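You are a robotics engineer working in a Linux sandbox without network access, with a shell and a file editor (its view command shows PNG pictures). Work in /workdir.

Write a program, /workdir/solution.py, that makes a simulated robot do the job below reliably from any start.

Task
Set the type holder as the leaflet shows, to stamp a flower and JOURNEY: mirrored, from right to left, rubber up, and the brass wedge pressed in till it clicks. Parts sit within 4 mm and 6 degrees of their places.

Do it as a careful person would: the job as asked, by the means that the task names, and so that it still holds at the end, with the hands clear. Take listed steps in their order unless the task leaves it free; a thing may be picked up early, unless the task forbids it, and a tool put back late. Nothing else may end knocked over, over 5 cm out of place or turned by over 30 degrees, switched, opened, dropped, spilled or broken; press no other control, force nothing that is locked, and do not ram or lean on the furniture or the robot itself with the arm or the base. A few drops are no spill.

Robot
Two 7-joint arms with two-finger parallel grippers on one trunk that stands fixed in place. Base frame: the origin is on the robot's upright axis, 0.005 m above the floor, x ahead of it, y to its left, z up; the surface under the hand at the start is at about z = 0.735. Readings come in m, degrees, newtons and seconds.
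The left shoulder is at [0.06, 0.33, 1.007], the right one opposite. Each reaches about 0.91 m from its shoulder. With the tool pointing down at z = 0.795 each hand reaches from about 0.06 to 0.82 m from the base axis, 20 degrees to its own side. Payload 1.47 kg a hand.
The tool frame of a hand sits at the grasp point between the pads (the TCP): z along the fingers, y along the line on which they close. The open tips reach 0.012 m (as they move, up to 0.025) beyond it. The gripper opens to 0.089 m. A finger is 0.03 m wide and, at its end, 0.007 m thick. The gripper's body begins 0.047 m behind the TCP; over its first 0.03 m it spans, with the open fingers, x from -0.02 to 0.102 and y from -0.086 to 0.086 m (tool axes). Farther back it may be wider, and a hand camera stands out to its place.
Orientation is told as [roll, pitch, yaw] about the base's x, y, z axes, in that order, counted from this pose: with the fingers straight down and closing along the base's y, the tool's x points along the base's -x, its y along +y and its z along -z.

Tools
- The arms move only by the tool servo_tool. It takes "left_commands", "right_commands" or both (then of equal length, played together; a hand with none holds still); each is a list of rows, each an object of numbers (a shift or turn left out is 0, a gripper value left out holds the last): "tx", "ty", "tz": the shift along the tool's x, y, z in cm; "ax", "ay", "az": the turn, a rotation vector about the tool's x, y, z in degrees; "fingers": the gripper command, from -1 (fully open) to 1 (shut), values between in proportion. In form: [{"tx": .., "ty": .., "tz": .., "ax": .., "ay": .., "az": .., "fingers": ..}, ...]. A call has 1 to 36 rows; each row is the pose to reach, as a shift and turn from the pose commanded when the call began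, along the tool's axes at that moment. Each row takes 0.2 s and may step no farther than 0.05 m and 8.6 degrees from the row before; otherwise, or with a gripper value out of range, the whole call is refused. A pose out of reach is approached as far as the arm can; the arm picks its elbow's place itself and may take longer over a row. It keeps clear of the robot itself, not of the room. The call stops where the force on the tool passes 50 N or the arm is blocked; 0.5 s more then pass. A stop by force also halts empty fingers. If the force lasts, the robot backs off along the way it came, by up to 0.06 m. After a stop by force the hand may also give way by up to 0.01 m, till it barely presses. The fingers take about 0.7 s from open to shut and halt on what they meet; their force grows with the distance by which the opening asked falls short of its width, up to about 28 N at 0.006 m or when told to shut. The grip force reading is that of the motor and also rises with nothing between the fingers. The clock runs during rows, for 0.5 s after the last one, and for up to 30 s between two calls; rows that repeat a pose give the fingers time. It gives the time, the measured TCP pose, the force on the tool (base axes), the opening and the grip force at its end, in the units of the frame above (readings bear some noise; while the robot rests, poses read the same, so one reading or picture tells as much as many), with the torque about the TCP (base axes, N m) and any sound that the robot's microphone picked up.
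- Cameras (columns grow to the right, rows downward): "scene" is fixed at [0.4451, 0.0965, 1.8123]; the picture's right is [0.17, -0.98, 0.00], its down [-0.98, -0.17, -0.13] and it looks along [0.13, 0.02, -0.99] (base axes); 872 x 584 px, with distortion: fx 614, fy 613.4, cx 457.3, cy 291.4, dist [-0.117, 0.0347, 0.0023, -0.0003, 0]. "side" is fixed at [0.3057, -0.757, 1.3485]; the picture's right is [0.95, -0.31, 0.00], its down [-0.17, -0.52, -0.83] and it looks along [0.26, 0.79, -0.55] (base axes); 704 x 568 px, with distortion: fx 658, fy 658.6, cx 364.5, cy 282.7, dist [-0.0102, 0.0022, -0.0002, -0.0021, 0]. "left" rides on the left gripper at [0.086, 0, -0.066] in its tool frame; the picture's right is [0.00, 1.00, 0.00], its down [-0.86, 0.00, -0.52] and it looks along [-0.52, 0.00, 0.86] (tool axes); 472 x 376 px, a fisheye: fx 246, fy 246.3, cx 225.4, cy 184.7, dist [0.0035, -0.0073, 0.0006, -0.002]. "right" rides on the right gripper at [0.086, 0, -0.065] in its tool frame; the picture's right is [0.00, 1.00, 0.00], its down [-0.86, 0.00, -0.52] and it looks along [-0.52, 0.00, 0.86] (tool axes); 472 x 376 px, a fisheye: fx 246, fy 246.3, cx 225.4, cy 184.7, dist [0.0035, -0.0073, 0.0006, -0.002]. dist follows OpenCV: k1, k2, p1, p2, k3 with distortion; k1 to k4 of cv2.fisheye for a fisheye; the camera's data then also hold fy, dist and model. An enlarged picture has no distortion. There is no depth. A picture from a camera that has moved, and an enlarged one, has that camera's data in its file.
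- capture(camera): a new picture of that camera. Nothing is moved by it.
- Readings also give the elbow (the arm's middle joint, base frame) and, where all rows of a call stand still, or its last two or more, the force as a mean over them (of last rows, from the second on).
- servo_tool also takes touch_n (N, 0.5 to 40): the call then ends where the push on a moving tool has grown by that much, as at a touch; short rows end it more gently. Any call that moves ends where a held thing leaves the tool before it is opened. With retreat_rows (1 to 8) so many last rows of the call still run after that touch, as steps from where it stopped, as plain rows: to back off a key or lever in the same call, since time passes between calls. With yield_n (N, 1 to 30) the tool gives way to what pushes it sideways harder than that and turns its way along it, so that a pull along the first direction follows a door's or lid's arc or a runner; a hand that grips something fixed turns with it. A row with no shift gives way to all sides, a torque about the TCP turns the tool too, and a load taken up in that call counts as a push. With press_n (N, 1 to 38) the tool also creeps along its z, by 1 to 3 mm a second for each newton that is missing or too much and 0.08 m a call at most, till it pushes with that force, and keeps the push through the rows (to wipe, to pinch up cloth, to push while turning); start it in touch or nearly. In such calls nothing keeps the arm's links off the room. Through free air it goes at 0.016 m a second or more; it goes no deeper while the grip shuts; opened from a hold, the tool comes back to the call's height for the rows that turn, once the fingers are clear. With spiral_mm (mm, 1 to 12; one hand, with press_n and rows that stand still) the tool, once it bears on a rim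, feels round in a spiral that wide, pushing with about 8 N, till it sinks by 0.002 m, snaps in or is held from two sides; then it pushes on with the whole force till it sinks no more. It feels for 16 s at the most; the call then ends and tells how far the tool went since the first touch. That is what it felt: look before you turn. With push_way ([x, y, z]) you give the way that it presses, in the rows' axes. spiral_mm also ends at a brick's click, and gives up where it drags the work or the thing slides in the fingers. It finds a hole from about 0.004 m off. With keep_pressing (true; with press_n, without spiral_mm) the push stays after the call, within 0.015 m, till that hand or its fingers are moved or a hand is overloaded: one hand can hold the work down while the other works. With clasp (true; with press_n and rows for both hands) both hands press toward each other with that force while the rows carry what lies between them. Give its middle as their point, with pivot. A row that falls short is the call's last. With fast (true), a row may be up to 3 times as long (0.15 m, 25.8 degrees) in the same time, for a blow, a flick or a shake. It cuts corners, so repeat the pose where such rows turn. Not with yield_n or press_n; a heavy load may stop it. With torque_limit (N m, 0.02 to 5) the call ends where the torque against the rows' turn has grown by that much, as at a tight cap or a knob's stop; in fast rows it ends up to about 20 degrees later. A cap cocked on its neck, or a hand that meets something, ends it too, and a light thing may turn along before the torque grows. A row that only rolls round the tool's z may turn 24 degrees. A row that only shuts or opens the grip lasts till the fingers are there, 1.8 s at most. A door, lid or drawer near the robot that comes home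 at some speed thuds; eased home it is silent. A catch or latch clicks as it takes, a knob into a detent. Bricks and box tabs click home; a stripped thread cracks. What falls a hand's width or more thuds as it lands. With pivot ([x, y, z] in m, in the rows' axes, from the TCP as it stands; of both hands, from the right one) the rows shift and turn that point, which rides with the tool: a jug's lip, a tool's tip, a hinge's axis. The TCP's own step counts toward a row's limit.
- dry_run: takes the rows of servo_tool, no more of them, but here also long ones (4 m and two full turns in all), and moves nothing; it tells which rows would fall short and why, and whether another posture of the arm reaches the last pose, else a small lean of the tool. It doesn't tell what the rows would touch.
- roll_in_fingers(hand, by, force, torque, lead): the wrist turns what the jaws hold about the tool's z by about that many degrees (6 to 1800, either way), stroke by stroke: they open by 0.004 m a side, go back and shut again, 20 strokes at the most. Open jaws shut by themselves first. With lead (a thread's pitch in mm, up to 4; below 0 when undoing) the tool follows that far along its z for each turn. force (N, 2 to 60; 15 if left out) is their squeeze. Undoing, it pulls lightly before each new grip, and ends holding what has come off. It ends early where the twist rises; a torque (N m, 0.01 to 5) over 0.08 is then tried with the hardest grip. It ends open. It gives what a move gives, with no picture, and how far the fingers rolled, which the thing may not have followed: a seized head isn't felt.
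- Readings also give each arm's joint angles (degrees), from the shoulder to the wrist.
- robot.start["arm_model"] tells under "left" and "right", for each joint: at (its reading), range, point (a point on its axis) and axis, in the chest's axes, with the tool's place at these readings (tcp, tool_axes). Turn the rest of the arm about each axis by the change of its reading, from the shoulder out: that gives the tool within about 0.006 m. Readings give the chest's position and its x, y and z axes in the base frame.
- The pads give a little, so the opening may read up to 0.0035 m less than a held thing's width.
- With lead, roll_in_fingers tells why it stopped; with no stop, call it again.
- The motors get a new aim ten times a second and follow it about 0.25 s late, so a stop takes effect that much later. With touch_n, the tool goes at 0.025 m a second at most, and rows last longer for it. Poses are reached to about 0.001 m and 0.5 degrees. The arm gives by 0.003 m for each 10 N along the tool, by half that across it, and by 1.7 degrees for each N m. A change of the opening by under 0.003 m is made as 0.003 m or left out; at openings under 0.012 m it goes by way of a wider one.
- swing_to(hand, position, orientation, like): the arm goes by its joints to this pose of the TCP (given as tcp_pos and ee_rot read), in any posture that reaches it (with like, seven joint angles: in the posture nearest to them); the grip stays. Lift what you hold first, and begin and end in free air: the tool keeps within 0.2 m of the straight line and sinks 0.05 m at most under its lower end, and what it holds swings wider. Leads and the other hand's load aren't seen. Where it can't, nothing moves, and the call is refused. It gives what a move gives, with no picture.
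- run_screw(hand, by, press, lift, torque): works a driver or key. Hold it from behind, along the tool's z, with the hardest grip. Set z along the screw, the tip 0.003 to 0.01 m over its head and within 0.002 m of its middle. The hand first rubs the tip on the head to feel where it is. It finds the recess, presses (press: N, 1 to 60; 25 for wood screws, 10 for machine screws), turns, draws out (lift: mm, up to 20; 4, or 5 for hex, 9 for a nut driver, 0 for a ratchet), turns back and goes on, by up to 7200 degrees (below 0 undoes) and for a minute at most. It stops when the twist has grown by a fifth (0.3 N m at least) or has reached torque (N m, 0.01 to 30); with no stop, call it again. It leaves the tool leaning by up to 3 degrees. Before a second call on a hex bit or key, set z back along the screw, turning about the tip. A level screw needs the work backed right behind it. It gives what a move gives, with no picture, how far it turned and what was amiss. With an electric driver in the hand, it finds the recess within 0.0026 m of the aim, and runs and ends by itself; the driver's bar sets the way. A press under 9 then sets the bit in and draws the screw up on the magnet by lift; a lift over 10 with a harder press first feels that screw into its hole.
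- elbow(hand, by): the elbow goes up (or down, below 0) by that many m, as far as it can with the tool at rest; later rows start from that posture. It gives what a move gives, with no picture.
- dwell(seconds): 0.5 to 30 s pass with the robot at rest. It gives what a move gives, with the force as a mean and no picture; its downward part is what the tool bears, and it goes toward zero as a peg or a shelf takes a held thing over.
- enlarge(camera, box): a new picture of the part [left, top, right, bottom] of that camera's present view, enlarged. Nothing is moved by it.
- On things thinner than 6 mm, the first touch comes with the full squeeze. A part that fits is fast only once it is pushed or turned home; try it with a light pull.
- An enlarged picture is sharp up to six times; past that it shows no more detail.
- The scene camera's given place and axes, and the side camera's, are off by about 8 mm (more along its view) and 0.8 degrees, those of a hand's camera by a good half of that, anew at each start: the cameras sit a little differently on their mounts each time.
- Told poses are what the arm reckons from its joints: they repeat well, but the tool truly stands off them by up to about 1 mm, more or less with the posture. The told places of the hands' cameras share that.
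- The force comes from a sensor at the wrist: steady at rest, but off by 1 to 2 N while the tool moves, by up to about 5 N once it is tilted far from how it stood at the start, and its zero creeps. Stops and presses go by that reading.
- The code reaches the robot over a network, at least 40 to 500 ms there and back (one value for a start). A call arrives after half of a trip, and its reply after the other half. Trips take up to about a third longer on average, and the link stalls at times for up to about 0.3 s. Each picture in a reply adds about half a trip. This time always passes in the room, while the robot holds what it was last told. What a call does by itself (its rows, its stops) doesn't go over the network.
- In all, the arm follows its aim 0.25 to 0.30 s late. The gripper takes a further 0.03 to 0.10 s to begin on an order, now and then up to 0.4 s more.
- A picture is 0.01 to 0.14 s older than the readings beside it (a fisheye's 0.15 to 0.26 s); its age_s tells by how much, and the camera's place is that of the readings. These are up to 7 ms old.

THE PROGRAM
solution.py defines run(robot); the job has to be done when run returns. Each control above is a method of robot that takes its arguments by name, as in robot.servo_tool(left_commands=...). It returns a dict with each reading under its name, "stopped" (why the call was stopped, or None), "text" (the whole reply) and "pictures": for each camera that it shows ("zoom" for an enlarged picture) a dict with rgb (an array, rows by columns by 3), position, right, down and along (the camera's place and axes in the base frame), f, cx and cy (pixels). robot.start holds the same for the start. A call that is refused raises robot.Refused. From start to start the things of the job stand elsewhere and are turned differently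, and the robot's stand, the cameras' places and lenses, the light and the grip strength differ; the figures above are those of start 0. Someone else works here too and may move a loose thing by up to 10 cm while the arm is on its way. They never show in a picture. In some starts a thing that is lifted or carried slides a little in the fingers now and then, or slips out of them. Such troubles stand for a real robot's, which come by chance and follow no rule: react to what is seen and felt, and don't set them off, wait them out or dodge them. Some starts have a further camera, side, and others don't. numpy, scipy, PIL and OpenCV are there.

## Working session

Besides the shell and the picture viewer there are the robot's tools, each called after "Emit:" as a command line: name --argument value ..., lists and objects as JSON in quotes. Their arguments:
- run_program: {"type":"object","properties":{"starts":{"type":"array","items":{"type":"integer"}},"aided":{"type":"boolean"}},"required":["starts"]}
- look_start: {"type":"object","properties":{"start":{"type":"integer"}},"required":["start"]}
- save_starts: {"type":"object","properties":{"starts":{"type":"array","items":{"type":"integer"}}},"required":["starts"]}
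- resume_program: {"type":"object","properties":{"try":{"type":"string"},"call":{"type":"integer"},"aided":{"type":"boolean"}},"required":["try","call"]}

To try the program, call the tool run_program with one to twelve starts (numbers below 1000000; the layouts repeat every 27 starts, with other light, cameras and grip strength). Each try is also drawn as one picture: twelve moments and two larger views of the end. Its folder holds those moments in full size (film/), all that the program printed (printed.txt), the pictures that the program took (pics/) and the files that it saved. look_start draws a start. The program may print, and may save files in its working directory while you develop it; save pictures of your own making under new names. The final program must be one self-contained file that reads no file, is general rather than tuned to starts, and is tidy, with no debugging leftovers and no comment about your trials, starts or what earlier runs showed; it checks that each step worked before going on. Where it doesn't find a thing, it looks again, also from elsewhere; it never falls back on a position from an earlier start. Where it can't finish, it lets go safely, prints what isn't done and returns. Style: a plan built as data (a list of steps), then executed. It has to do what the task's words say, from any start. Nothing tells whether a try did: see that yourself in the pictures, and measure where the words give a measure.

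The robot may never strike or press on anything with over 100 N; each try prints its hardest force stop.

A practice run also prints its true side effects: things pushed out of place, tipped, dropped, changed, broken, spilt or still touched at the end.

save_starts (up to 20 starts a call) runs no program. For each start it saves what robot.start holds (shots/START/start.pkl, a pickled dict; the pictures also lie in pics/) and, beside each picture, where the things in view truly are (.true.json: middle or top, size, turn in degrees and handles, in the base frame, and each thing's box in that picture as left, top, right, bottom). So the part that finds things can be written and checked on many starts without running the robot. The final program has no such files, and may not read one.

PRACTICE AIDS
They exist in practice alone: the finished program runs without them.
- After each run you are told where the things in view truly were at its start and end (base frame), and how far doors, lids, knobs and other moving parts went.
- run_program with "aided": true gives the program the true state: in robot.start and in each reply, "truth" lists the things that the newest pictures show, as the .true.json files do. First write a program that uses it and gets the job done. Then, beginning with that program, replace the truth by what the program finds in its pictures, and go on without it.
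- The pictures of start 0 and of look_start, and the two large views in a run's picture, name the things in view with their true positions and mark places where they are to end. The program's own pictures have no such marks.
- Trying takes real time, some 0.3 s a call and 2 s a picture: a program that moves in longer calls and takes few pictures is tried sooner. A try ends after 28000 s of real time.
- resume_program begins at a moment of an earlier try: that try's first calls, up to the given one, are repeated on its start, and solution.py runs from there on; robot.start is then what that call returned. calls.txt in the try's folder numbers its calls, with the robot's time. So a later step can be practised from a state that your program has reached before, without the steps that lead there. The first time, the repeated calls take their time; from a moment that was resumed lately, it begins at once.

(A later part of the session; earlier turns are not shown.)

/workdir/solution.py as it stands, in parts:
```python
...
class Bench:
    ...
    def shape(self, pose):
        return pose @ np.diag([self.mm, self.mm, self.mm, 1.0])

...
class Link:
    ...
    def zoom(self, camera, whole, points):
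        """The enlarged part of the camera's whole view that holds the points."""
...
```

Emit:
run_program --starts '[93,94,95,96,97,20,21,22,23,24,25,26]'

```text
start 93: the program ran to its end; ended at 488 s after 343 calls; force stops 0; side effects: none; picture: runs/028_start93/film.png
truly, at the start (base frame, m): flower type block middle [0.672, 0.261, 0.746], turned -109.0 degrees; letter j type block middle [0.586, -0.221, 0.746], turned 47.0 degrees; letter o type block middle [0.662, 0.081, 0.746], turned -40.0 degrees; letter u type block middle [0.543, -0.152, 0.746], turned -115.0 degrees; letter r type block middle [0.654, -0.089, 0.746], turned 127.0 degrees; letter n type block middle [0.472, -0.039, 0.746], turned 58.0 degrees; letter e type block middle [0.407, -0.248, 0.746], turned 45.0 degrees; letter y type block middle [0.499, 0.276, 0.746], turned 93.0 degrees; brass wedge middle [0.643, 0.158, 0.739], turned -62.0 degrees; type holder middle [0.57, 0.002, 0.743], turned -90.0 degrees
truly, at the end (base frame, m): flower type block middle [0.57, -0.074, 0.758], turned 179.0 degrees; letter j type block middle [0.571, -0.054, 0.758], turned -91.0 degrees; letter o type block middle [0.571, -0.035, 0.758], turned -91.0 degrees; letter u type block middle [0.57, -0.012, 0.758], turned -91.0 degrees; letter r type block middle [0.571, 0.007, 0.758], turned -91.0 degrees; letter n type block middle [0.571, 0.029, 0.758], turned 90.0 degrees; letter e type block middle [0.571, 0.048, 0.758], turned -90.0 degrees; letter y type block middle [0.571, 0.065, 0.758], turned -91.0 degrees; brass wedge middle [0.571, 0.082, 0.755], turned 89.0 degrees
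Done.

start 94: the program ran to its end; ended at 566 s after 367 calls; force stops 0; side effects: none; picture: runs/028_start94/film.png
truly, at the start (base frame, m): flower type block middle [0.531, -0.126, 0.75], turned -94.0 degrees; letter j type block middle [0.405, -0.233, 0.75], turned -15.0 degrees; letter o type block middle [0.706, -0.086, 0.75], turned -179.0 degrees; letter u type block middle [0.635, -0.398, 0.75], turned 114.0 degrees; letter r type block middle [0.651, 0.302, 0.75], turned -126.0 degrees; letter n type block middle [0.652, -0.003, 0.75], turned 27.0 degrees; letter e type block middle [0.676, -0.248, 0.75], turned 157.0 degrees; letter y type block middle [0.582, 0.162, 0.75], turned 56.0 degrees; brass wedge middle [0.584, 0.066, 0.743], turned -65.0 degrees; type holder middle [0.596, -0.086, 0.747], turned -84.0 degrees
truly, at the end (base frame, m): flower type block middle [0.604, -0.161, 0.761], turned 5.0 degrees; letter j type block middle [0.602, -0.141, 0.761], turned -85.0 degrees; letter o type block middle [0.6, -0.123, 0.761], turned 95.0 degrees; letter u type block middle [0.598, -0.101, 0.761], turned -85.0 degrees; letter r type block middle [0.596, -0.081, 0.761], turned -85.0 degrees; letter n type block middle [0.594, -0.061, 0.761], turned -85.0 degrees; letter e type block middle [0.593, -0.042, 0.761], turned -85.0 degrees; letter y type block middle [0.591, -0.025, 0.761], turned -85.0 degrees; brass wedge middle [0.589, -0.008, 0.759], turned -85.0 degrees
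set the R block: the R is not where it was seen
Done.

start 95: the program ran to its end; ended at 673 s after 406 calls; force stops 0; side effects: none; picture: runs/028_start95/film.png
truly, at the start (base frame, m): flower type block middle [0.537, 0.043, 0.75], turned 166.0 degrees; letter j type block middle [0.622, -0.373, 0.75], turned 95.0 degrees; letter o type block middle [0.799, 0.125, 0.75], turned -83.0 degrees; letter u type block middle [0.642, -0.29, 0.75], turned -73.0 degrees; letter r type block middle [0.733, -0.114, 0.75], turned -150.0 degrees; letter n type block middle [0.722, -0.172, 0.75], turned 159.0 degrees; letter e type block middle [0.593, 0.003, 0.75], turned -32.0 degrees; letter y type block middle [0.507, 0.14, 0.75], turned 173.0 degrees; brass wedge middle [0.658, 0.085, 0.744], turned -55.0 degrees; type holder middle [0.618, -0.151, 0.748], turned -91.0 degrees
truly, at the end (base frame, m): flower type block middle [0.617, -0.224, 0.762], turned -2.0 degrees; letter j type block middle [0.617, -0.205, 0.762], turned -92.0 degrees; letter o type block middle [0.618, -0.186, 0.762], turned -92.0 degrees; letter u type block middle [0.619, -0.165, 0.762], turned -92.0 degrees; letter r type block middle [0.619, -0.145, 0.762], turned -91.0 degrees; letter n type block middle [0.62, -0.126, 0.762], turned -91.0 degrees; letter e type block middle [0.62, -0.107, 0.762], turned -91.0 degrees; letter y type block middle [0.621, -0.091, 0.762], turned -91.0 degrees; brass wedge middle [0.621, -0.074, 0.759], turned 88.0 degrees
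set the flower block: the flower is not where it was seen
Done.

start 96: the program ran to its end; ended at 609 s after 405 calls; force stops 0; side effects: none; picture: runs/028_start96/film.png
truly, at the start (base frame, m): flower type block middle [0.574, -0.009, 0.749], turned 140.0 degrees; letter j type block middle [0.77, -0.207, 0.749], turned -62.0 degrees; letter o type block middle [0.762, -0.149, 0.749], turned 149.0 degrees; letter u type block middle [0.688, -0.491, 0.749], turned -23.0 degrees; letter r type block middle [0.58, 0.134, 0.749], turned 120.0 degrees; letter n type block middle [0.687, -0.251, 0.749], turned -104.0 degrees; letter e type block middle [0.581, -0.174, 0.749], turned 4.0 degrees; letter y type block middle [0.69, 0.134, 0.749], turned 19.0 degrees; brass wedge middle [0.728, -0.055, 0.742], turned -139.0 degrees; type holder middle [0.645, -0.078, 0.746], turned -84.0 degrees
truly, at the end (base frame, m): flower type block middle [0.654, -0.153, 0.76], turned -174.0 degrees; letter j type block middle [0.652, -0.133, 0.76], turned -84.0 degrees; letter o type block middle [0.65, -0.114, 0.76], turned 96.0 degrees; letter u type block middle [0.648, -0.092, 0.76], turned -84.0 degrees; letter r type block middle [0.646, -0.072, 0.76], turned -84.0 degrees; letter n type block middle [0.643, -0.052, 0.76], turned -84.0 degrees; letter e type block middle [0.641, -0.034, 0.76], turned -84.0 degrees; letter y type block middle [0.639, -0.017, 0.76], turned -84.0 degrees; brass wedge middle [0.637, 0.0, 0.758], turned -84.0 degrees
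Done.

start 97: the program ran to its end; ended at 614 s after 393 calls; force stops 0; side effects: none; picture: runs/028_start97/film.png
truly, at the start (base frame, m): flower type block middle [0.493, -0.079, 0.756], turned -32.0 degrees; letter j type block middle [0.767, -0.443, 0.756], turned 124.0 degrees; letter o type block middle [0.519, 0.235, 0.756], turned -42.0 degrees; letter u type block middle [0.501, -0.289, 0.756], turned -138.0 degrees; letter r type block middle [0.474, 0.01, 0.756], turned -31.0 degrees; letter n type block middle [0.707, -0.021, 0.756], turned -125.0 degrees; letter e type block middle [0.729, -0.27, 0.756], turned -93.0 degrees; letter y type block middle [0.379, 0.024, 0.756], turned 41.0 degrees; brass wedge middle [0.625, 0.045, 0.75], turned 3.0 degrees; type holder middle [0.621, -0.113, 0.754], turned -84.0 degrees
truly, at the end (base frame, m): flower type block middle [0.629, -0.184, 0.768], turned 6.0 degrees; letter j type block middle [0.627, -0.165, 0.768], turned -84.0 degrees; letter o type block middle [0.626, -0.147, 0.768], turned -84.0 degrees; letter u type block middle [0.624, -0.126, 0.768], turned -84.0 degrees; letter r type block middle [0.622, -0.108, 0.768], turned -84.0 degrees; letter n type block middle [0.62, -0.089, 0.768], turned -84.0 degrees; letter e type block middle [0.618, -0.071, 0.768], turned -84.0 degrees; letter y type block middle [0.616, -0.055, 0.768], turned -84.0 degrees; brass wedge middle [0.614, -0.038, 0.765], turned 96.0 degrees
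Done.

start 20: the program ran to its end; ended at 683 s after 405 calls; force stops 0; side effects: none; picture: runs/028_start20/film.png
truly, at the start (base frame, m): flower type block middle [0.559, 0.243, 0.746], turned 120.0 degrees; letter j type block middle [0.714, -0.503, 0.746], turned -24.0 degrees; letter o type block middle [0.635, 0.119, 0.746], turned -48.0 degrees; letter u type block middle [0.583, -0.367, 0.746], turned 87.0 degrees; letter r type block middle [0.552, -0.101, 0.746], turned -10.0 degrees; letter n type block middle [0.463, -0.043, 0.746], turned 86.0 degrees; letter e type block middle [0.669, -0.272, 0.746], turned -59.0 degrees; letter y type block middle [0.706, -0.211, 0.746], turned 140.0 degrees; brass wedge middle [0.684, -0.044, 0.739], turned -141.0 degrees; type holder middle [0.605, -0.14, 0.743], turned -87.0 degrees; leaflet middle [0.856, -0.115, 0.875], turned -85.0 degrees
truly, at the end (base frame, m): flower type block middle [0.611, -0.214, 0.757], turned 93.0 degrees; letter j type block middle [0.609, -0.194, 0.757], turned -87.0 degrees; letter o type block middle [0.608, -0.175, 0.757], turned 93.0 degrees; letter u type block middle [0.607, -0.154, 0.757], turned -87.0 degrees; letter r type block middle [0.606, -0.134, 0.757], turned -87.0 degrees; letter n type block middle [0.604, -0.114, 0.757], turned 93.0 degrees; letter e type block middle [0.603, -0.095, 0.757], turned -87.0 degrees; letter y type block middle [0.602, -0.078, 0.757], turned -87.0 degrees; brass wedge middle [0.601, -0.061, 0.755], turned 93.0 degrees
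Done.

start 21: the program ran to its end; ended at 909 s after 595 calls; force stops 0; side effects: none; picture: runs/028_start21/film.png
truly, at the start (base frame, m): flower type block middle [0.624, 0.234, 0.752], turned -144.0 degrees; letter j type block middle [0.699, -0.506, 0.752], turned -149.0 degrees; letter o type block middle [0.466, -0.196, 0.752], turned -109.0 degrees; letter u type block middle [0.606, -0.453, 0.752], turned 115.0 degrees; letter r type block middle [0.472, 0.0, 0.752], turned -53.0 degrees; letter n type block middle [0.657, -0.176, 0.752], turned 42.0 degrees; letter e type block middle [0.394, -0.089, 0.752], turned -169.0 degrees; letter y type block middle [0.564, 0.206, 0.752], turned 110.0 degrees; brass wedge middle [0.579, -0.054, 0.745], turned -162.0 degrees; type holder middle [0.578, -0.182, 0.749], turned -87.0 degrees
truly, at the end (base frame, m): flower type block middle [0.584, -0.257, 0.763], turned -177.0 degrees; letter j type block middle [0.582, -0.237, 0.763], turned -87.0 degrees; letter o type block middle [0.581, -0.219, 0.763], turned -87.0 degrees; letter u type block middle [0.58, -0.197, 0.763], turned -87.0 degrees; letter r type block middle [0.579, -0.178, 0.763], turned -87.0 degrees; letter n type block middle [0.578, -0.158, 0.763], turned 93.0 degrees; letter e type block middle [0.577, -0.139, 0.763], turned -87.0 degrees; letter y type block middle [0.575, -0.122, 0.763], turned -87.0 degrees; brass wedge middle [0.575, -0.105, 0.761], turned -87.0 degrees
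set the O block: the fingers shut without the O between them
set the wedge on its pin: the part slipped out of the left hand
set the wedge on its pin: the part slipped out of the left hand
set the wedge on its pin: the part slipped out of the left hand
set the wedge on its pin: the part slipped out of the left hand
Done.

start 22: the program ran to its end; ended at 599 s after 393 calls; force stops 0; side effects: none; picture: runs/028_start22/film.png
truly, at the start (base frame, m): flower type block middle [0.674, 0.083, 0.764], turned -121.0 degrees; letter j type block middle [0.562, -0.406, 0.764], turned 61.0 degrees; letter o type block middle [0.716, 0.142, 0.764], turned 160.0 degrees; letter u type block middle [0.54, -0.228, 0.764], turned 135.0 degrees; letter r type block middle [0.511, 0.21, 0.764], turned 151.0 degrees; letter n type block middle [0.506, -0.349, 0.764], turned 12.0 degrees; letter e type block middle [0.661, -0.235, 0.764], turned 151.0 degrees; letter y type block middle [0.628, 0.059, 0.764], turned -20.0 degrees; brass wedge middle [0.681, 0.003, 0.758], turned -48.0 degrees; type holder middle [0.601, -0.145, 0.762], turned -88.0 degrees
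truly, at the end (base frame, m): flower type block middle [0.605, -0.221, 0.776], turned 2.0 degrees; letter j type block middle [0.604, -0.201, 0.776], turned -88.0 degrees; letter o type block middle [0.603, -0.181, 0.776], turned -88.0 degrees; letter u type block middle [0.602, -0.159, 0.776], turned -88.0 degrees; letter r type block middle [0.602, -0.14, 0.776], turned -88.0 degrees; letter n type block middle [0.601, -0.119, 0.776], turned 92.0 degrees; letter e type block middle [0.6, -0.1, 0.776], turned -88.0 degrees; letter y type block middle [0.6, -0.083, 0.776], turned -87.0 degrees; brass wedge middle [0.599, -0.065, 0.774], turned -87.0 degrees
Done.

start 23: the program ran to its end; ended at 583 s after 394 calls; force stops 0; side effects: none; picture: runs/028_start23/film.png
truly, at the start (base frame, m): flower type block middle [0.823, 0.271, 0.76], turned -112.0 degrees; letter j type block middle [0.678, -0.195, 0.76], turned 21.0 degrees; letter o type block middle [0.531, 0.166, 0.76], turned -153.0 degrees; letter u type block middle [0.663, 0.059, 0.76], turned -117.0 degrees; letter r type block middle [0.599, 0.209, 0.76], turned 71.0 degrees; letter n type block middle [0.497, -0.231, 0.76], turned 114.0 degrees; letter e type block middle [0.659, -0.376, 0.76], turned 88.0 degrees; letter y type block middle [0.724, 0.147, 0.76], turned -68.0 degrees; brass wedge middle [0.725, 0.052, 0.753], turned -167.0 degrees; type holder middle [0.595, -0.013, 0.757], turned -96.0 degrees
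truly, at the end (base frame, m): flower type block middle [0.588, -0.087, 0.771], turned 174.0 degrees; letter j type block middle [0.59, -0.067, 0.771], turned -96.0 degrees; letter o type block middle [0.592, -0.049, 0.771], turned 84.0 degrees; letter u type block middle [0.595, -0.028, 0.771], turned -96.0 degrees; letter r type block middle [0.597, -0.009, 0.771], turned -96.0 degrees; letter n type block middle [0.599, 0.011, 0.771], turned -96.0 degrees; letter e type block middle [0.601, 0.029, 0.771], turned -96.0 degrees; letter y type block middle [0.603, 0.046, 0.771], turned -96.0 degrees; brass wedge middle [0.604, 0.063, 0.769], turned 84.0 degrees
Done.

start 24: the program ran to its end; ended at 604 s after 338 calls; force stops 0; side effects: none; picture: runs/028_start24/film.png
truly, at the start (base frame, m): flower type block middle [0.557, 0.114, 0.759], turned 4.0 degrees; letter j type block middle [0.371, -0.153, 0.759], turned -10.0 degrees; letter o type block middle [0.545, 0.191, 0.759], turned -11.0 degrees; letter u type block middle [0.611, -0.207, 0.759], turned -49.0 degrees; letter r type block middle [0.672, -0.065, 0.759], turned 80.0 degrees; letter n type block middle [0.442, -0.351, 0.759], turned -90.0 degrees; letter e type block middle [0.652, 0.002, 0.759], turned -34.0 degrees; letter y type block middle [0.614, 0.309, 0.759], turned 84.0 degrees; brass wedge middle [0.692, 0.132, 0.752], turned 61.0 degrees; type holder middle [0.564, -0.068, 0.756], turned -97.0 degrees; leaflet middle [0.811, -0.11, 0.884], turned -96.0 degrees
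truly, at the end (base frame, m): flower type block middle [0.556, -0.14, 0.77], turned 83.0 degrees; letter j type block middle [0.558, -0.121, 0.77], turned -96.0 degrees; letter o type block middle [0.56, -0.102, 0.77], turned -96.0 degrees; letter u type block middle [0.563, -0.081, 0.77], turned -97.0 degrees; letter r type block middle [0.565, -0.062, 0.77], turned -97.0 degrees; letter n type block middle [0.567, -0.042, 0.77], turned 84.0 degrees; letter e type block middle [0.57, -0.024, 0.77], turned -96.0 degrees; letter y type block middle [0.571, -0.007, 0.77], turned -96.0 degrees; brass wedge middle [0.573, 0.009, 0.768], turned 83.0 degrees
Done.

start 25: the program ran to its end; ended at 578 s after 392 calls; force stops 0; side effects: none; picture: runs/028_start25/film.png
truly, at the start (base frame, m): flower type block middle [0.687, 0.259, 0.764], turned -148.0 degrees; letter j type block middle [0.598, -0.216, 0.764], turned 31.0 degrees; letter o type block middle [0.653, 0.059, 0.764], turned 63.0 degrees; letter u type block middle [0.507, -0.278, 0.764], turned -176.0 degrees; letter r type block middle [0.418, 0.301, 0.764], turned -157.0 degrees; letter n type block middle [0.749, -0.38, 0.764], turned 137.0 degrees; letter e type block middle [0.441, -0.176, 0.764], turned 131.0 degrees; letter y type block middle [0.453, 0.202, 0.764], turned -13.0 degrees; brass wedge middle [0.636, -0.005, 0.757], turned -57.0 degrees; type holder middle [0.545, -0.063, 0.761], turned -88.0 degrees
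truly, at the end (base frame, m): flower type block middle [0.549, -0.136, 0.775], turned 92.0 degrees; letter j type block middle [0.548, -0.116, 0.775], turned -88.0 degrees; letter o type block middle [0.547, -0.098, 0.775], turned 92.0 degrees; letter u type block middle [0.547, -0.077, 0.775], turned -88.0 degrees; letter r type block middle [0.546, -0.058, 0.775], turned -88.0 degrees; letter n type block middle [0.545, -0.038, 0.775], turned -88.0 degrees; letter e type block middle [0.544, -0.019, 0.775], turned -88.0 degrees; letter y type block middle [0.544, -0.002, 0.775], turned -88.0 degrees; brass wedge middle [0.543, 0.015, 0.773], turned -88.0 degrees
set the O block: the O is not where it was seen
set the O block: the part slipped out of the left hand
Done.

start 26: the program ran to its end; ended at 639 s after 397 calls; force stops 0; side effects: none; picture: runs/028_start26/film.png
truly, at the start (base frame, m): flower type block middle [0.708, 0.129, 0.756], turned 0.0 degrees; letter j type block middle [0.606, -0.277, 0.756], turned -50.0 degrees; letter o type block middle [0.613, -0.105, 0.756], turned 155.0 degrees; letter u type block middle [0.382, -0.107, 0.756], turned -112.0 degrees; letter r type block middle [0.674, -0.079, 0.756], turned -45.0 degrees; letter n type block middle [0.475, -0.118, 0.756], turned 180.0 degrees; letter e type block middle [0.577, 0.127, 0.756], turned 161.0 degrees; letter y type block middle [0.538, 0.234, 0.756], turned 105.0 degrees; brass wedge middle [0.559, 0.187, 0.75], turned 31.0 degrees; type holder middle [0.556, -0.021, 0.754], turned -88.0 degrees; leaflet middle [0.832, -0.111, 0.871], turned -87.0 degrees
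truly, at the end (base frame, m): flower type block middle [0.559, -0.095, 0.768], turned 2.0 degrees; letter j type block middle [0.558, -0.076, 0.768], turned -88.0 degrees; letter o type block middle [0.558, -0.057, 0.768], turned -88.0 degrees; letter u type block middle [0.557, -0.036, 0.768], turned -88.0 degrees; letter r type block middle [0.556, -0.017, 0.768], turned -88.0 degrees; letter n type block middle [0.555, 0.003, 0.768], turned -88.0 degrees; letter e type block middle [0.554, 0.021, 0.768], turned -88.0 degrees; letter y type block middle [0.554, 0.039, 0.768], turned -88.0 degrees; brass wedge middle [0.553, 0.056, 0.766], turned 92.0 degrees
set the U block: the part slipped out of the right hand
set the N block: the part slipped out of the right hand
Done.
```

View /workdir/runs/028_start21/film.png

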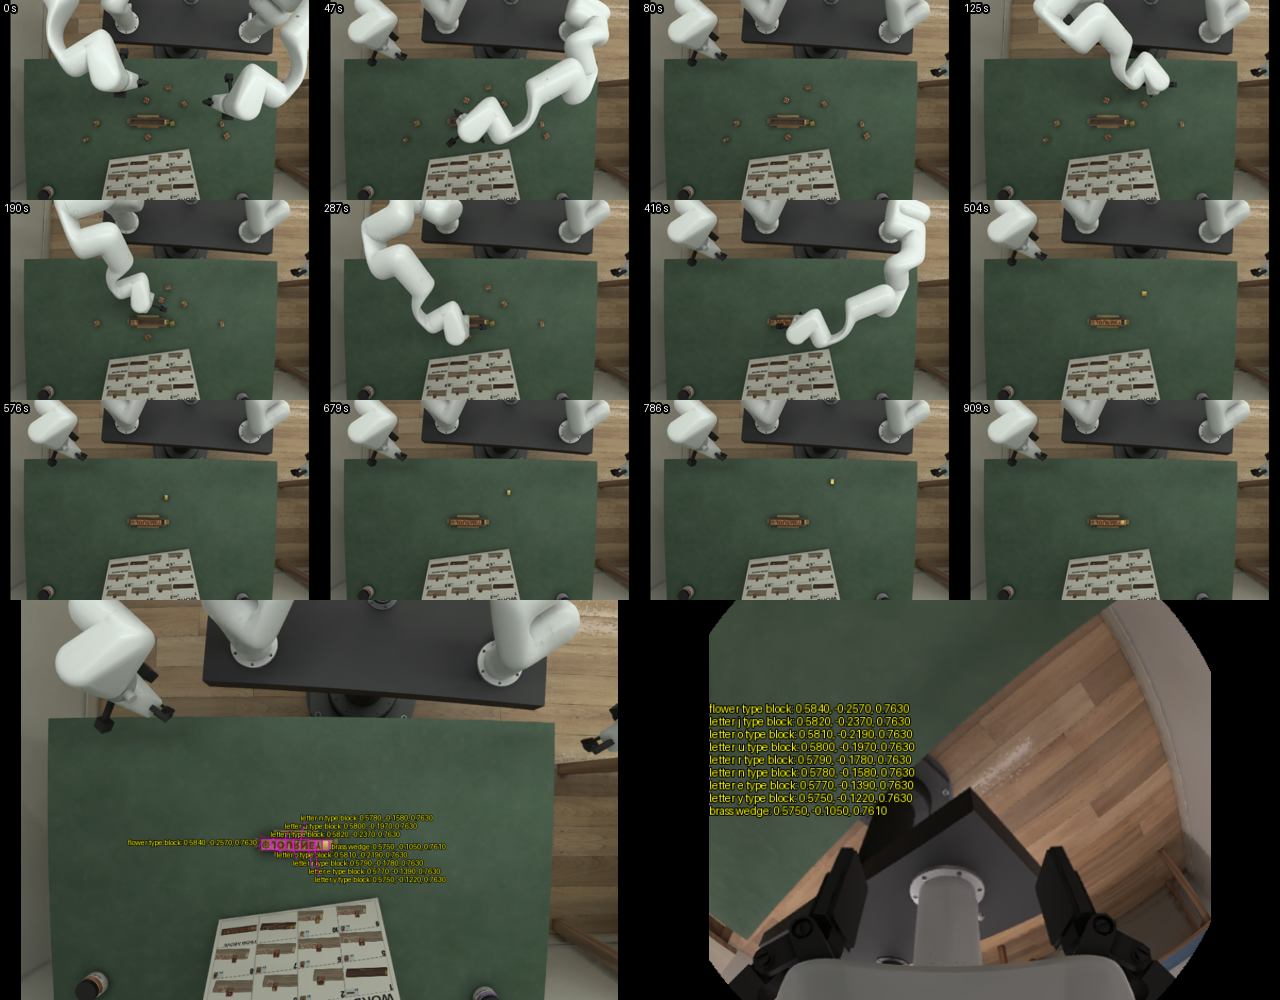

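```bash
cd /workdir && ls runs/028_start21/pics | grep png | tr '\n' ' '; echo; sed -n '395,595p' runs/028_start21/calls.txt | awk '{printf "%s:%s:%s ", $1,$2,substr($4,1,3)} END {print ""}'; cat runs/028_start21/printed.txt
```

```text
000_left.png 000_right.png 000_scene.png 000_side.png 004_scene.png 007_zoom.png 012_zoom.png 015_zoom.png 019_zoom.png 022_zoom.png 026_zoom.png 029_zoom.png 033_zoom.png 038_zoom.png 042_zoom.png 046_zoom.png 049_zoom.png 053_zoom.png 056_zoom.png 060_zoom.png 064_zoom.png 067_scene.png 068_zoom.png 069_scene.png 070_zoom.png 071_zoom.png 072_zoom.png 073_zoom.png 074_zoom.png 075_zoom.png 079_zoom.png 096_scene.png 097_zoom.png 098_zoom.png 102_zoom.png 111_zoom.png 122_zoom.png 125_scene.png 126_zoom.png 129_zoom.png 138_zoom.png 149_zoom.png 152_scene.png 153_zoom.png 156_zoom.png 165_scene.png 166_zoom.png 167_zoom.png 168_zoom.png 169_zoom.png 172_zoom.png 176_zoom.png 179_zoom.png 182_zoom.png 186_zoom.png 189_zoom.png 198_zoom.png 208_zoom.png 211_scene.png 212_zoom.png 215_zoom.png 225_zoom.png 235_zoom.png 238_scene.png 239_zoom.png 243_zoom.png 252_zoom.png 261_zoom.png 265_scene.png 266_zoom.png 269_zoom.png 277_zoom.png 287_zoom.png 290_scene.png 291_zoom.png 294_zoom.png 302_zoom.png 312_zoom.png 315_scene.png 316_zoom.png 319_zoom.png 328_zoom.png 338_zoom.png 341_scene.png 344_zoom.png 347_zoom.png 350_zoom.png 353_zoom.png 357_zoom.png 370_scene.png 371_zoom.png 374_zoom.png 377_zoom.png 380_zoom.png 383_zoom.png 386_zoom.png 390_zoom.png 404_scene.png 405_zoom.png 408_zoom.png 411_zoom.png 414_zoom.png 417_zoom.png 420_zoom.png 424_zoom.png 434_scene.png 435_zoom.png 438_zoom.png 441_zoom.png 444_zoom.png 447_zoom.png 450_zoom.png 454_zoom.png 463_scene.png 464_zoom.png 467_zoom.png 470_zoom.png 473_zoom.png 476_zoom.png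 479_zoom.png 482_zoom.png 496_scene.png 497_zoom.png 501_zoom.png 504_zoom.png 507_zoom.png 510_zoom.png 513_zoom.png 516_zoom.png 527_scene.png 528_zoom.png 532_zoom.png 535_zoom.png 538_zoom.png 541_zoom.png 544_zoom.png 547_zoom.png 561_scene.png 562_zoom.png 566_zoom.png 569_zoom.png 572_zoom.png 575_zoom.png 578_zoom.png 581_zoom.png 592_scene.png 593_zoom.png 596_zoom.png 599_zoom.png 602_zoom.png 605_zoom.png 608_zoom.png 611_zoom.png 619_zoom.png 628_zoom.png 642_zoom.png 
395:579.3:ser 396:580.4:dwe 397:580.4:enl 398:583.5:ser 399:584.5:dwe 400:584.6:enl 401:587.7:ser 402:588.7:dwe 403:588.8:enl 404:591.8:ser 405:592.9:dwe 406:592.9:enl 407:601.7:ser 408:605.5:swi 409:605.6:enl 410:610.7:ser 411:611.8:dwe 412:611.9:enl 413:612.7:ser 414:613.6:ser 415:615.6:ser 416:618.1:ser 417:619.5:ser 418:620.5:ser 419:622.0:ser 420:624.7:swi 421:624.7:cap 422:625.1:enl 423:629.0:ser 424:630.1:dwe 425:630.2:enl 426:633.2:ser 427:634.3:dwe 428:634.4:enl 429:638.2:ser 430:639.3:dwe 431:639.3:enl 432:642.6:ser 433:643.6:dwe 434:643.7:enl 435:646.4:ser 436:650.0:swi 437:650.1:enl 438:654.2:ser 439:655.3:dwe 440:655.4:enl 441:656.2:ser 442:657.0:ser 443:659.0:ser 444:660.2:ser 445:661.7:ser 446:664.5:ser 447:666.7:ser 448:670.3:ser 449:671.3:ser 450:672.7:ser 451:675.2:ser 452:679.3:swi 453:679.3:cap 454:679.5:enl 455:685.1:ser 456:687.7:ser 457:688.8:dwe 458:688.8:enl 459:692.2:ser 460:693.3:dwe 461:693.4:enl 462:696.6:ser 463:697.7:dwe 464:697.7:enl 465:700.8:ser 466:701.9:dwe 467:701.9:enl 468:705.2:ser 469:708.7:swi 470:708.9:enl 471:714.0:ser 472:715.1:dwe 473:715.1:enl 474:716.0:ser 475:717.6:ser 476:719.6:ser 477:720.6:ser 478:722.1:ser 479:722.6:ser 480:723.6:ser 481:725.2:ser 482:727.2:swi 483:727.2:cap 484:727.5:enl 485:732.2:ser 486:734.8:ser 487:735.9:dwe 488:736.0:enl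 489:739.2:ser 490:740.3:dwe 491:740.3:enl 492:743.5:ser 493:744.5:dwe 494:744.6:enl 495:747.7:ser 496:748.7:dwe 497:748.8:enl 498:751.3:ser 499:754.9:swi 500:754.9:enl 501:759.2:ser 502:760.3:dwe 503:760.4:enl 504:762.0:ser 505:762.8:ser 506:764.8:ser 507:765.8:ser 508:767.2:ser 509:771.0:ser 510:773.2:ser 511:776.8:ser 512:777.8:ser 513:779.2:ser 514:782.0:ser 515:785.4:swi 516:785.5:cap 517:785.7:enl 518:790.5:ser 519:793.1:ser 520:794.2:dwe 521:794.3:enl 522:797.5:ser 523:798.6:dwe 524:798.7:enl 525:801.8:ser 526:802.8:dwe 527:802.9:enl 528:806.2:ser 529:807.3:dwe 530:807.3:enl 531:809.9:ser 532:813.3:swi 533:813.4:enl 534:818.6:ser 535:819.7:dwe 536:819.8:enl 537:820.6:ser 538:821.4:ser 539:824.2:ser 540:825.2:ser 541:826.6:ser 542:829.1:ser 543:830.1:ser 544:832.1:ser 545:834.8:swi 546:834.8:cap 547:835.1:enl 548:839.2:ser 549:840.3:dwe 550:840.3:enl 551:844.2:ser 552:845.2:dwe 553:845.3:enl 554:848.3:ser 555:849.4:dwe 556:849.5:enl 557:852.7:ser 558:853.8:dwe 559:853.8:enl 560:856.4:ser 561:859.7:swi 562:859.8:enl 563:864.7:ser 564:865.8:dwe 565:865.8:enl 566:866.8:ser 567:868.4:ser 568:870.4:ser 569:871.4:ser 570:872.8:ser 571:874.2:ser 572:875.3:dwe 573:875.4:enl 574:876.3:ser 575:878.3:ser 576:879.9:ser 577:883.9:ser 578:885.3:ser 579:886.7:ser 580:887.8:dwe 581:887.9:enl 582:890.9:ser 583:893.1:ser 584:895.7:ser 585:896.7:ser 586:897.7:ser 587:898.7:ser 588:899.8:ser 589:900.8:ser 590:901.8:ser 591:902.8:ser 592:905.0:ser 593:907.0:ser 594:909.2:swi 595:909.2:enl 
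set the O block: the fingers shut without the O between them
set the wedge on its pin: the part slipped out of the left hand
set the wedge on its pin: the part slipped out of the left hand
set the wedge on its pin: the part slipped out of the left hand
set the wedge on its pin: the part slipped out of the left hand
Done.
```

```bash
cd /workdir && python3 - <<'EOF'
import glob,cv2,numpy as np
ims=[]
for d in sorted(glob.glob('runs/027_*')+glob.glob('runs/028_*')):
    f=sorted(glob.glob(d+'/pics/*zoom.png'),key=lambda s:int(s.split('/')[-1].split('_')[0]))[-1]
    im=cv2.imread(f); k=min(480/im.shape[1],280/im.shape[0]); im=cv2.resize(im,None,fx=k,fy=k,interpolation=cv2.INTER_AREA)
    c=np.zeros((280,480,3),np.uint8); c[:im.shape[0],:im.shape[1]]=im[:280,:480]
    cv2.putText(c,d.split('start')[-1],(5,22),0,0.8,(255,255,255),2); ims.append(c)
cv2.imwrite('my/final_ends.png',np.vstack([np.hstack(ims[i:i+4]) for i in range(0,24,4)]))
P='runs/028_start21/pics/'
ims=[cv2.resize(cv2.imread(P+n),(872,584)) for n in ('152_scene.png','165_scene.png')]
cv2.imwrite('my/s21_O.png',np.hstack(ims))
EOF
cmp solution.py runs/028_start26/solution.py && echo same; cat runs/02[78]_*/printed.txt | sed 's/.*: //' | sed 's/the [A-Za-z]* is not/X is not/; s/left\|right/H/' | sort | uniq -c; grep -l slipped runs/02[78]_*/printed.txt | wc -l
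```

```text
same
     24 Done.
      5 X is not where it was seen
      1 the fingers shut without the O between them
     14 the part slipped out of the H hand
7
```

View /workdir/my/final_ends.png

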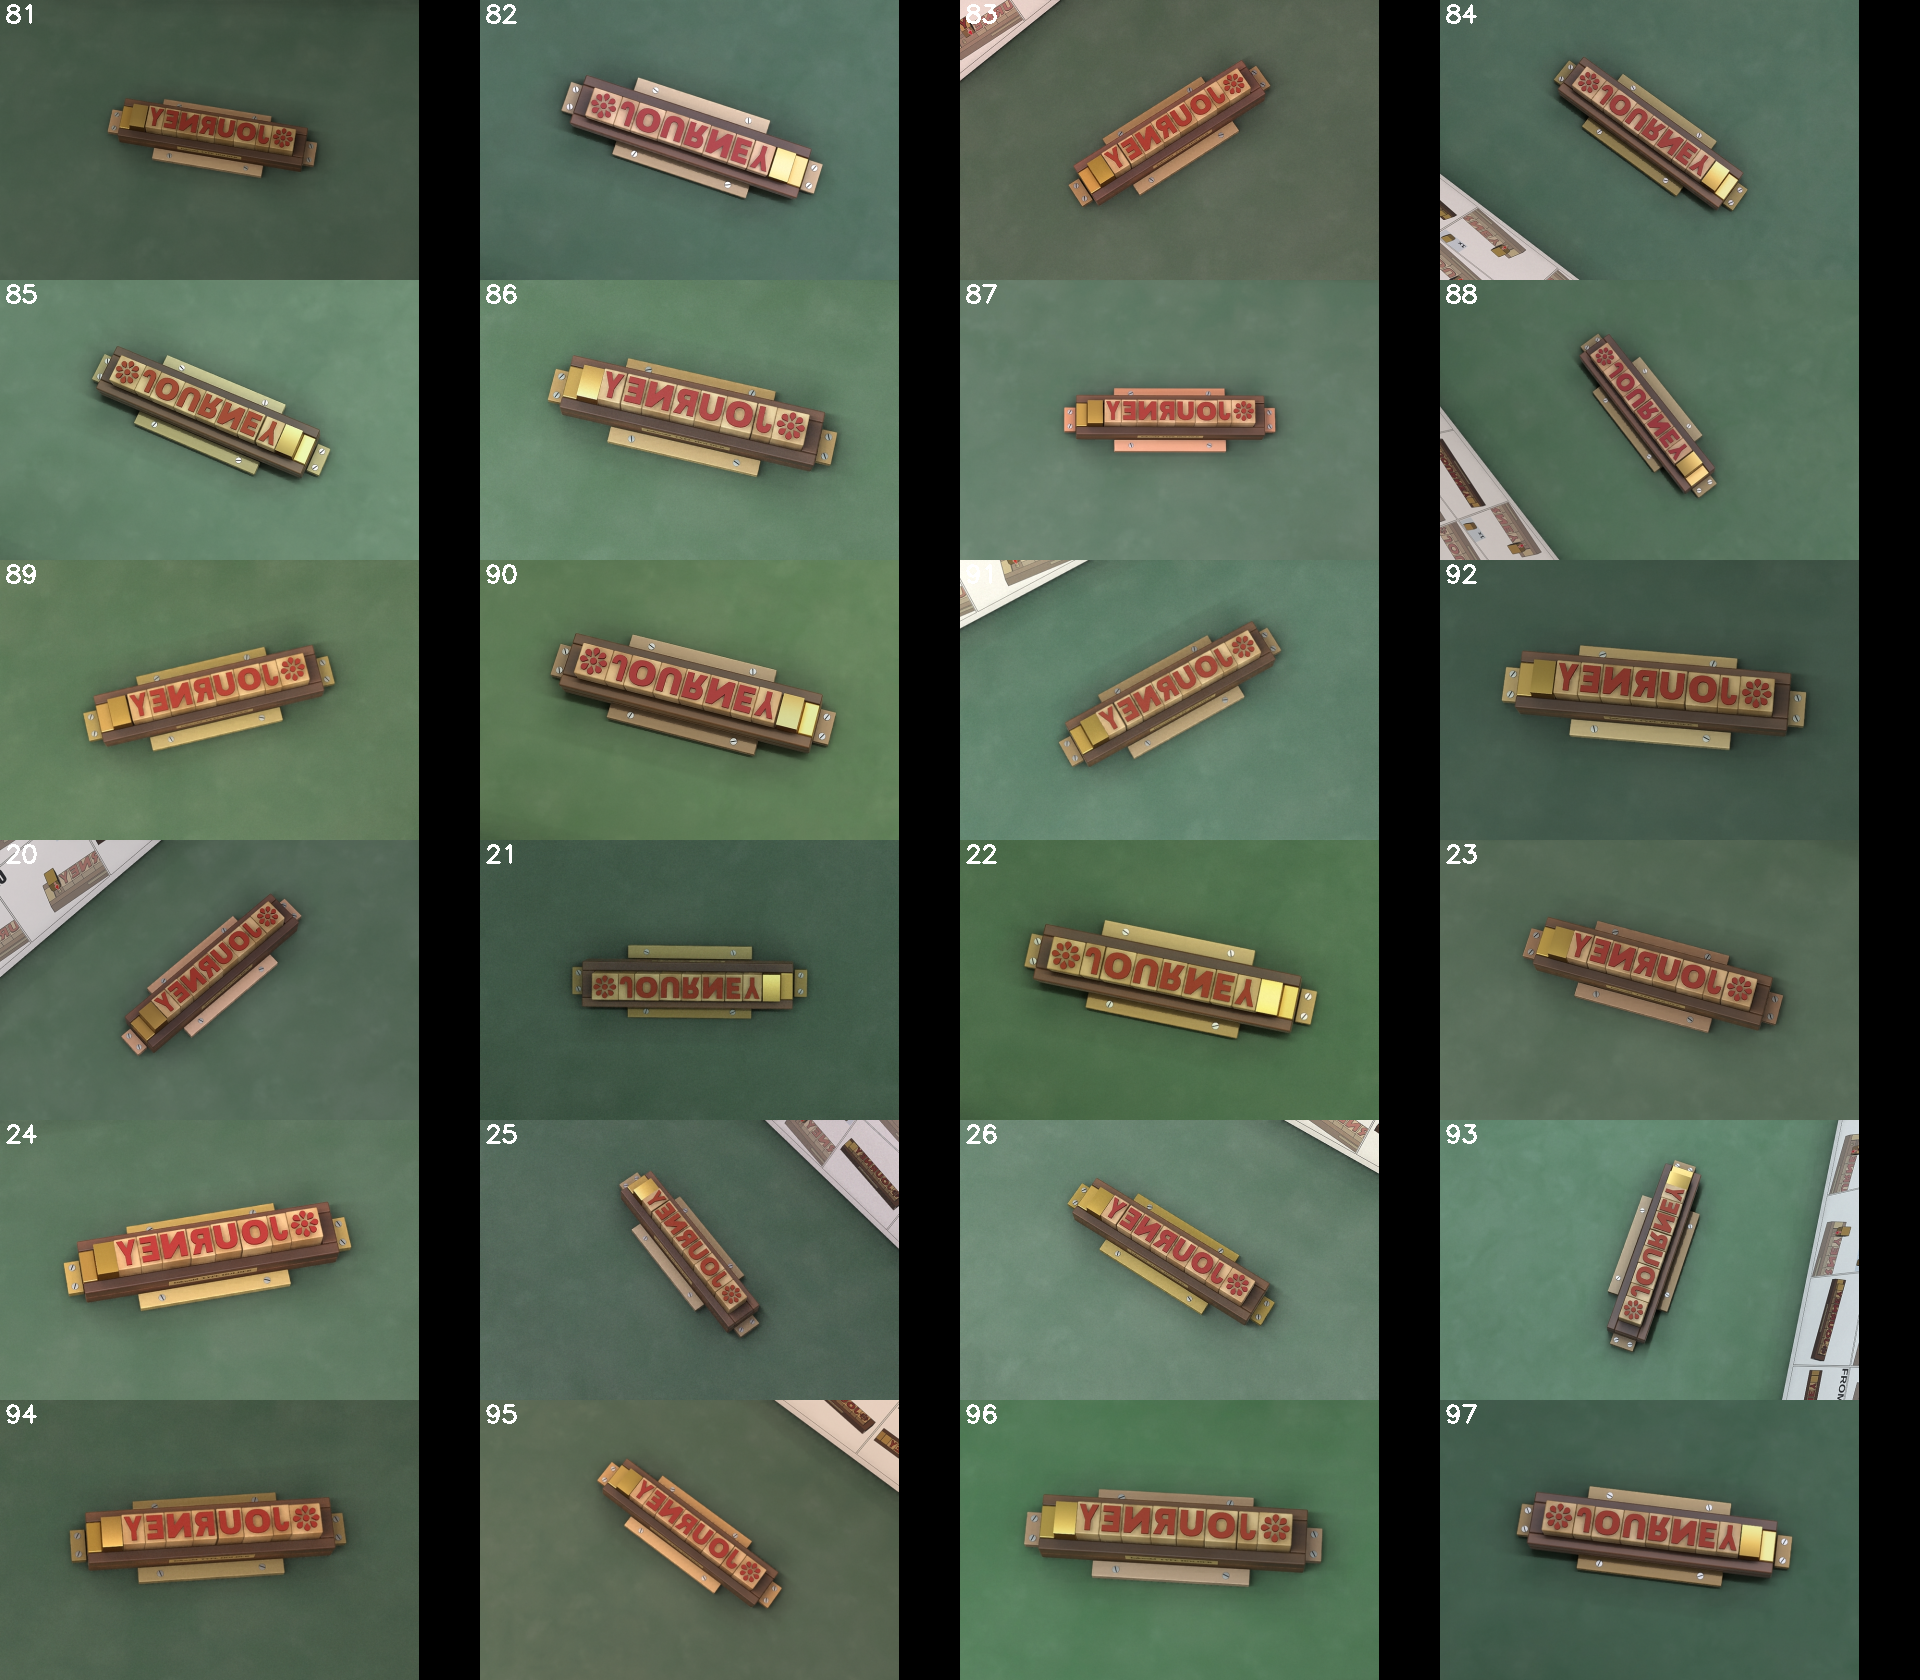

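View /workdir/my/s21_O.png

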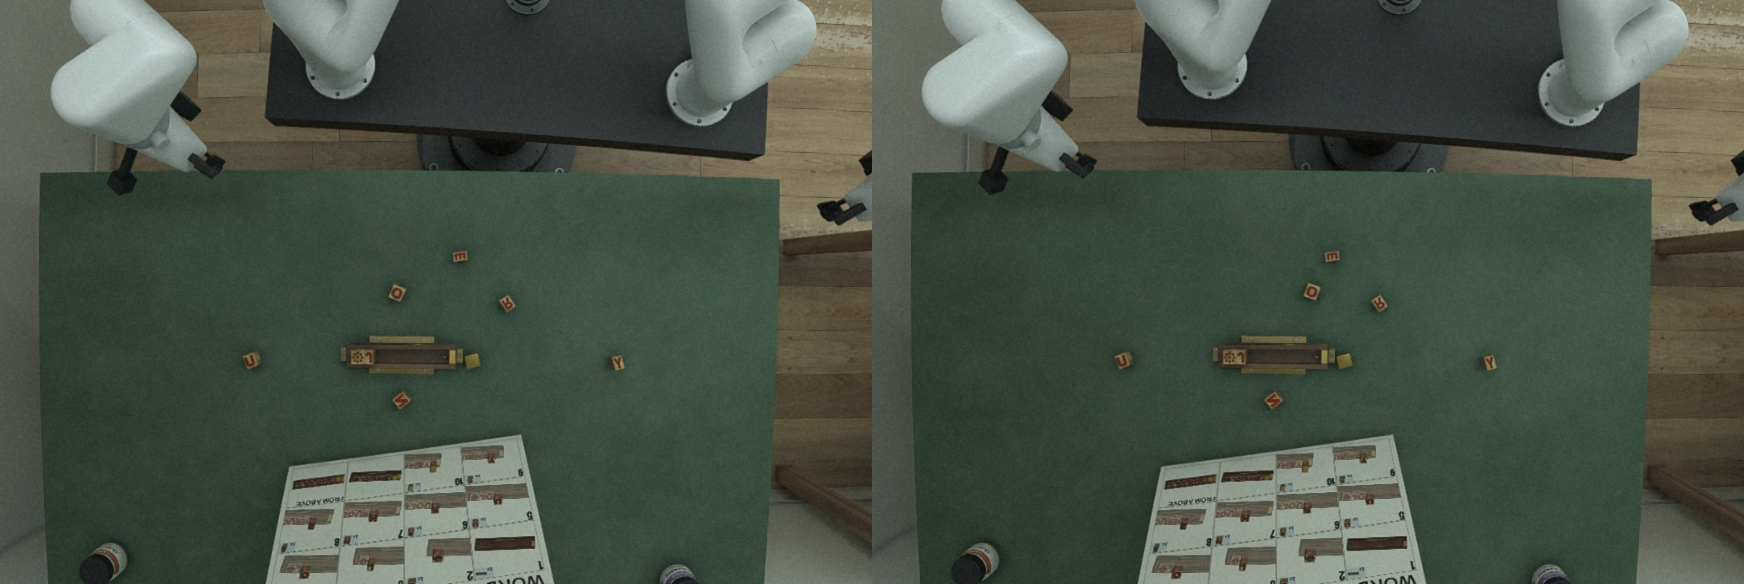

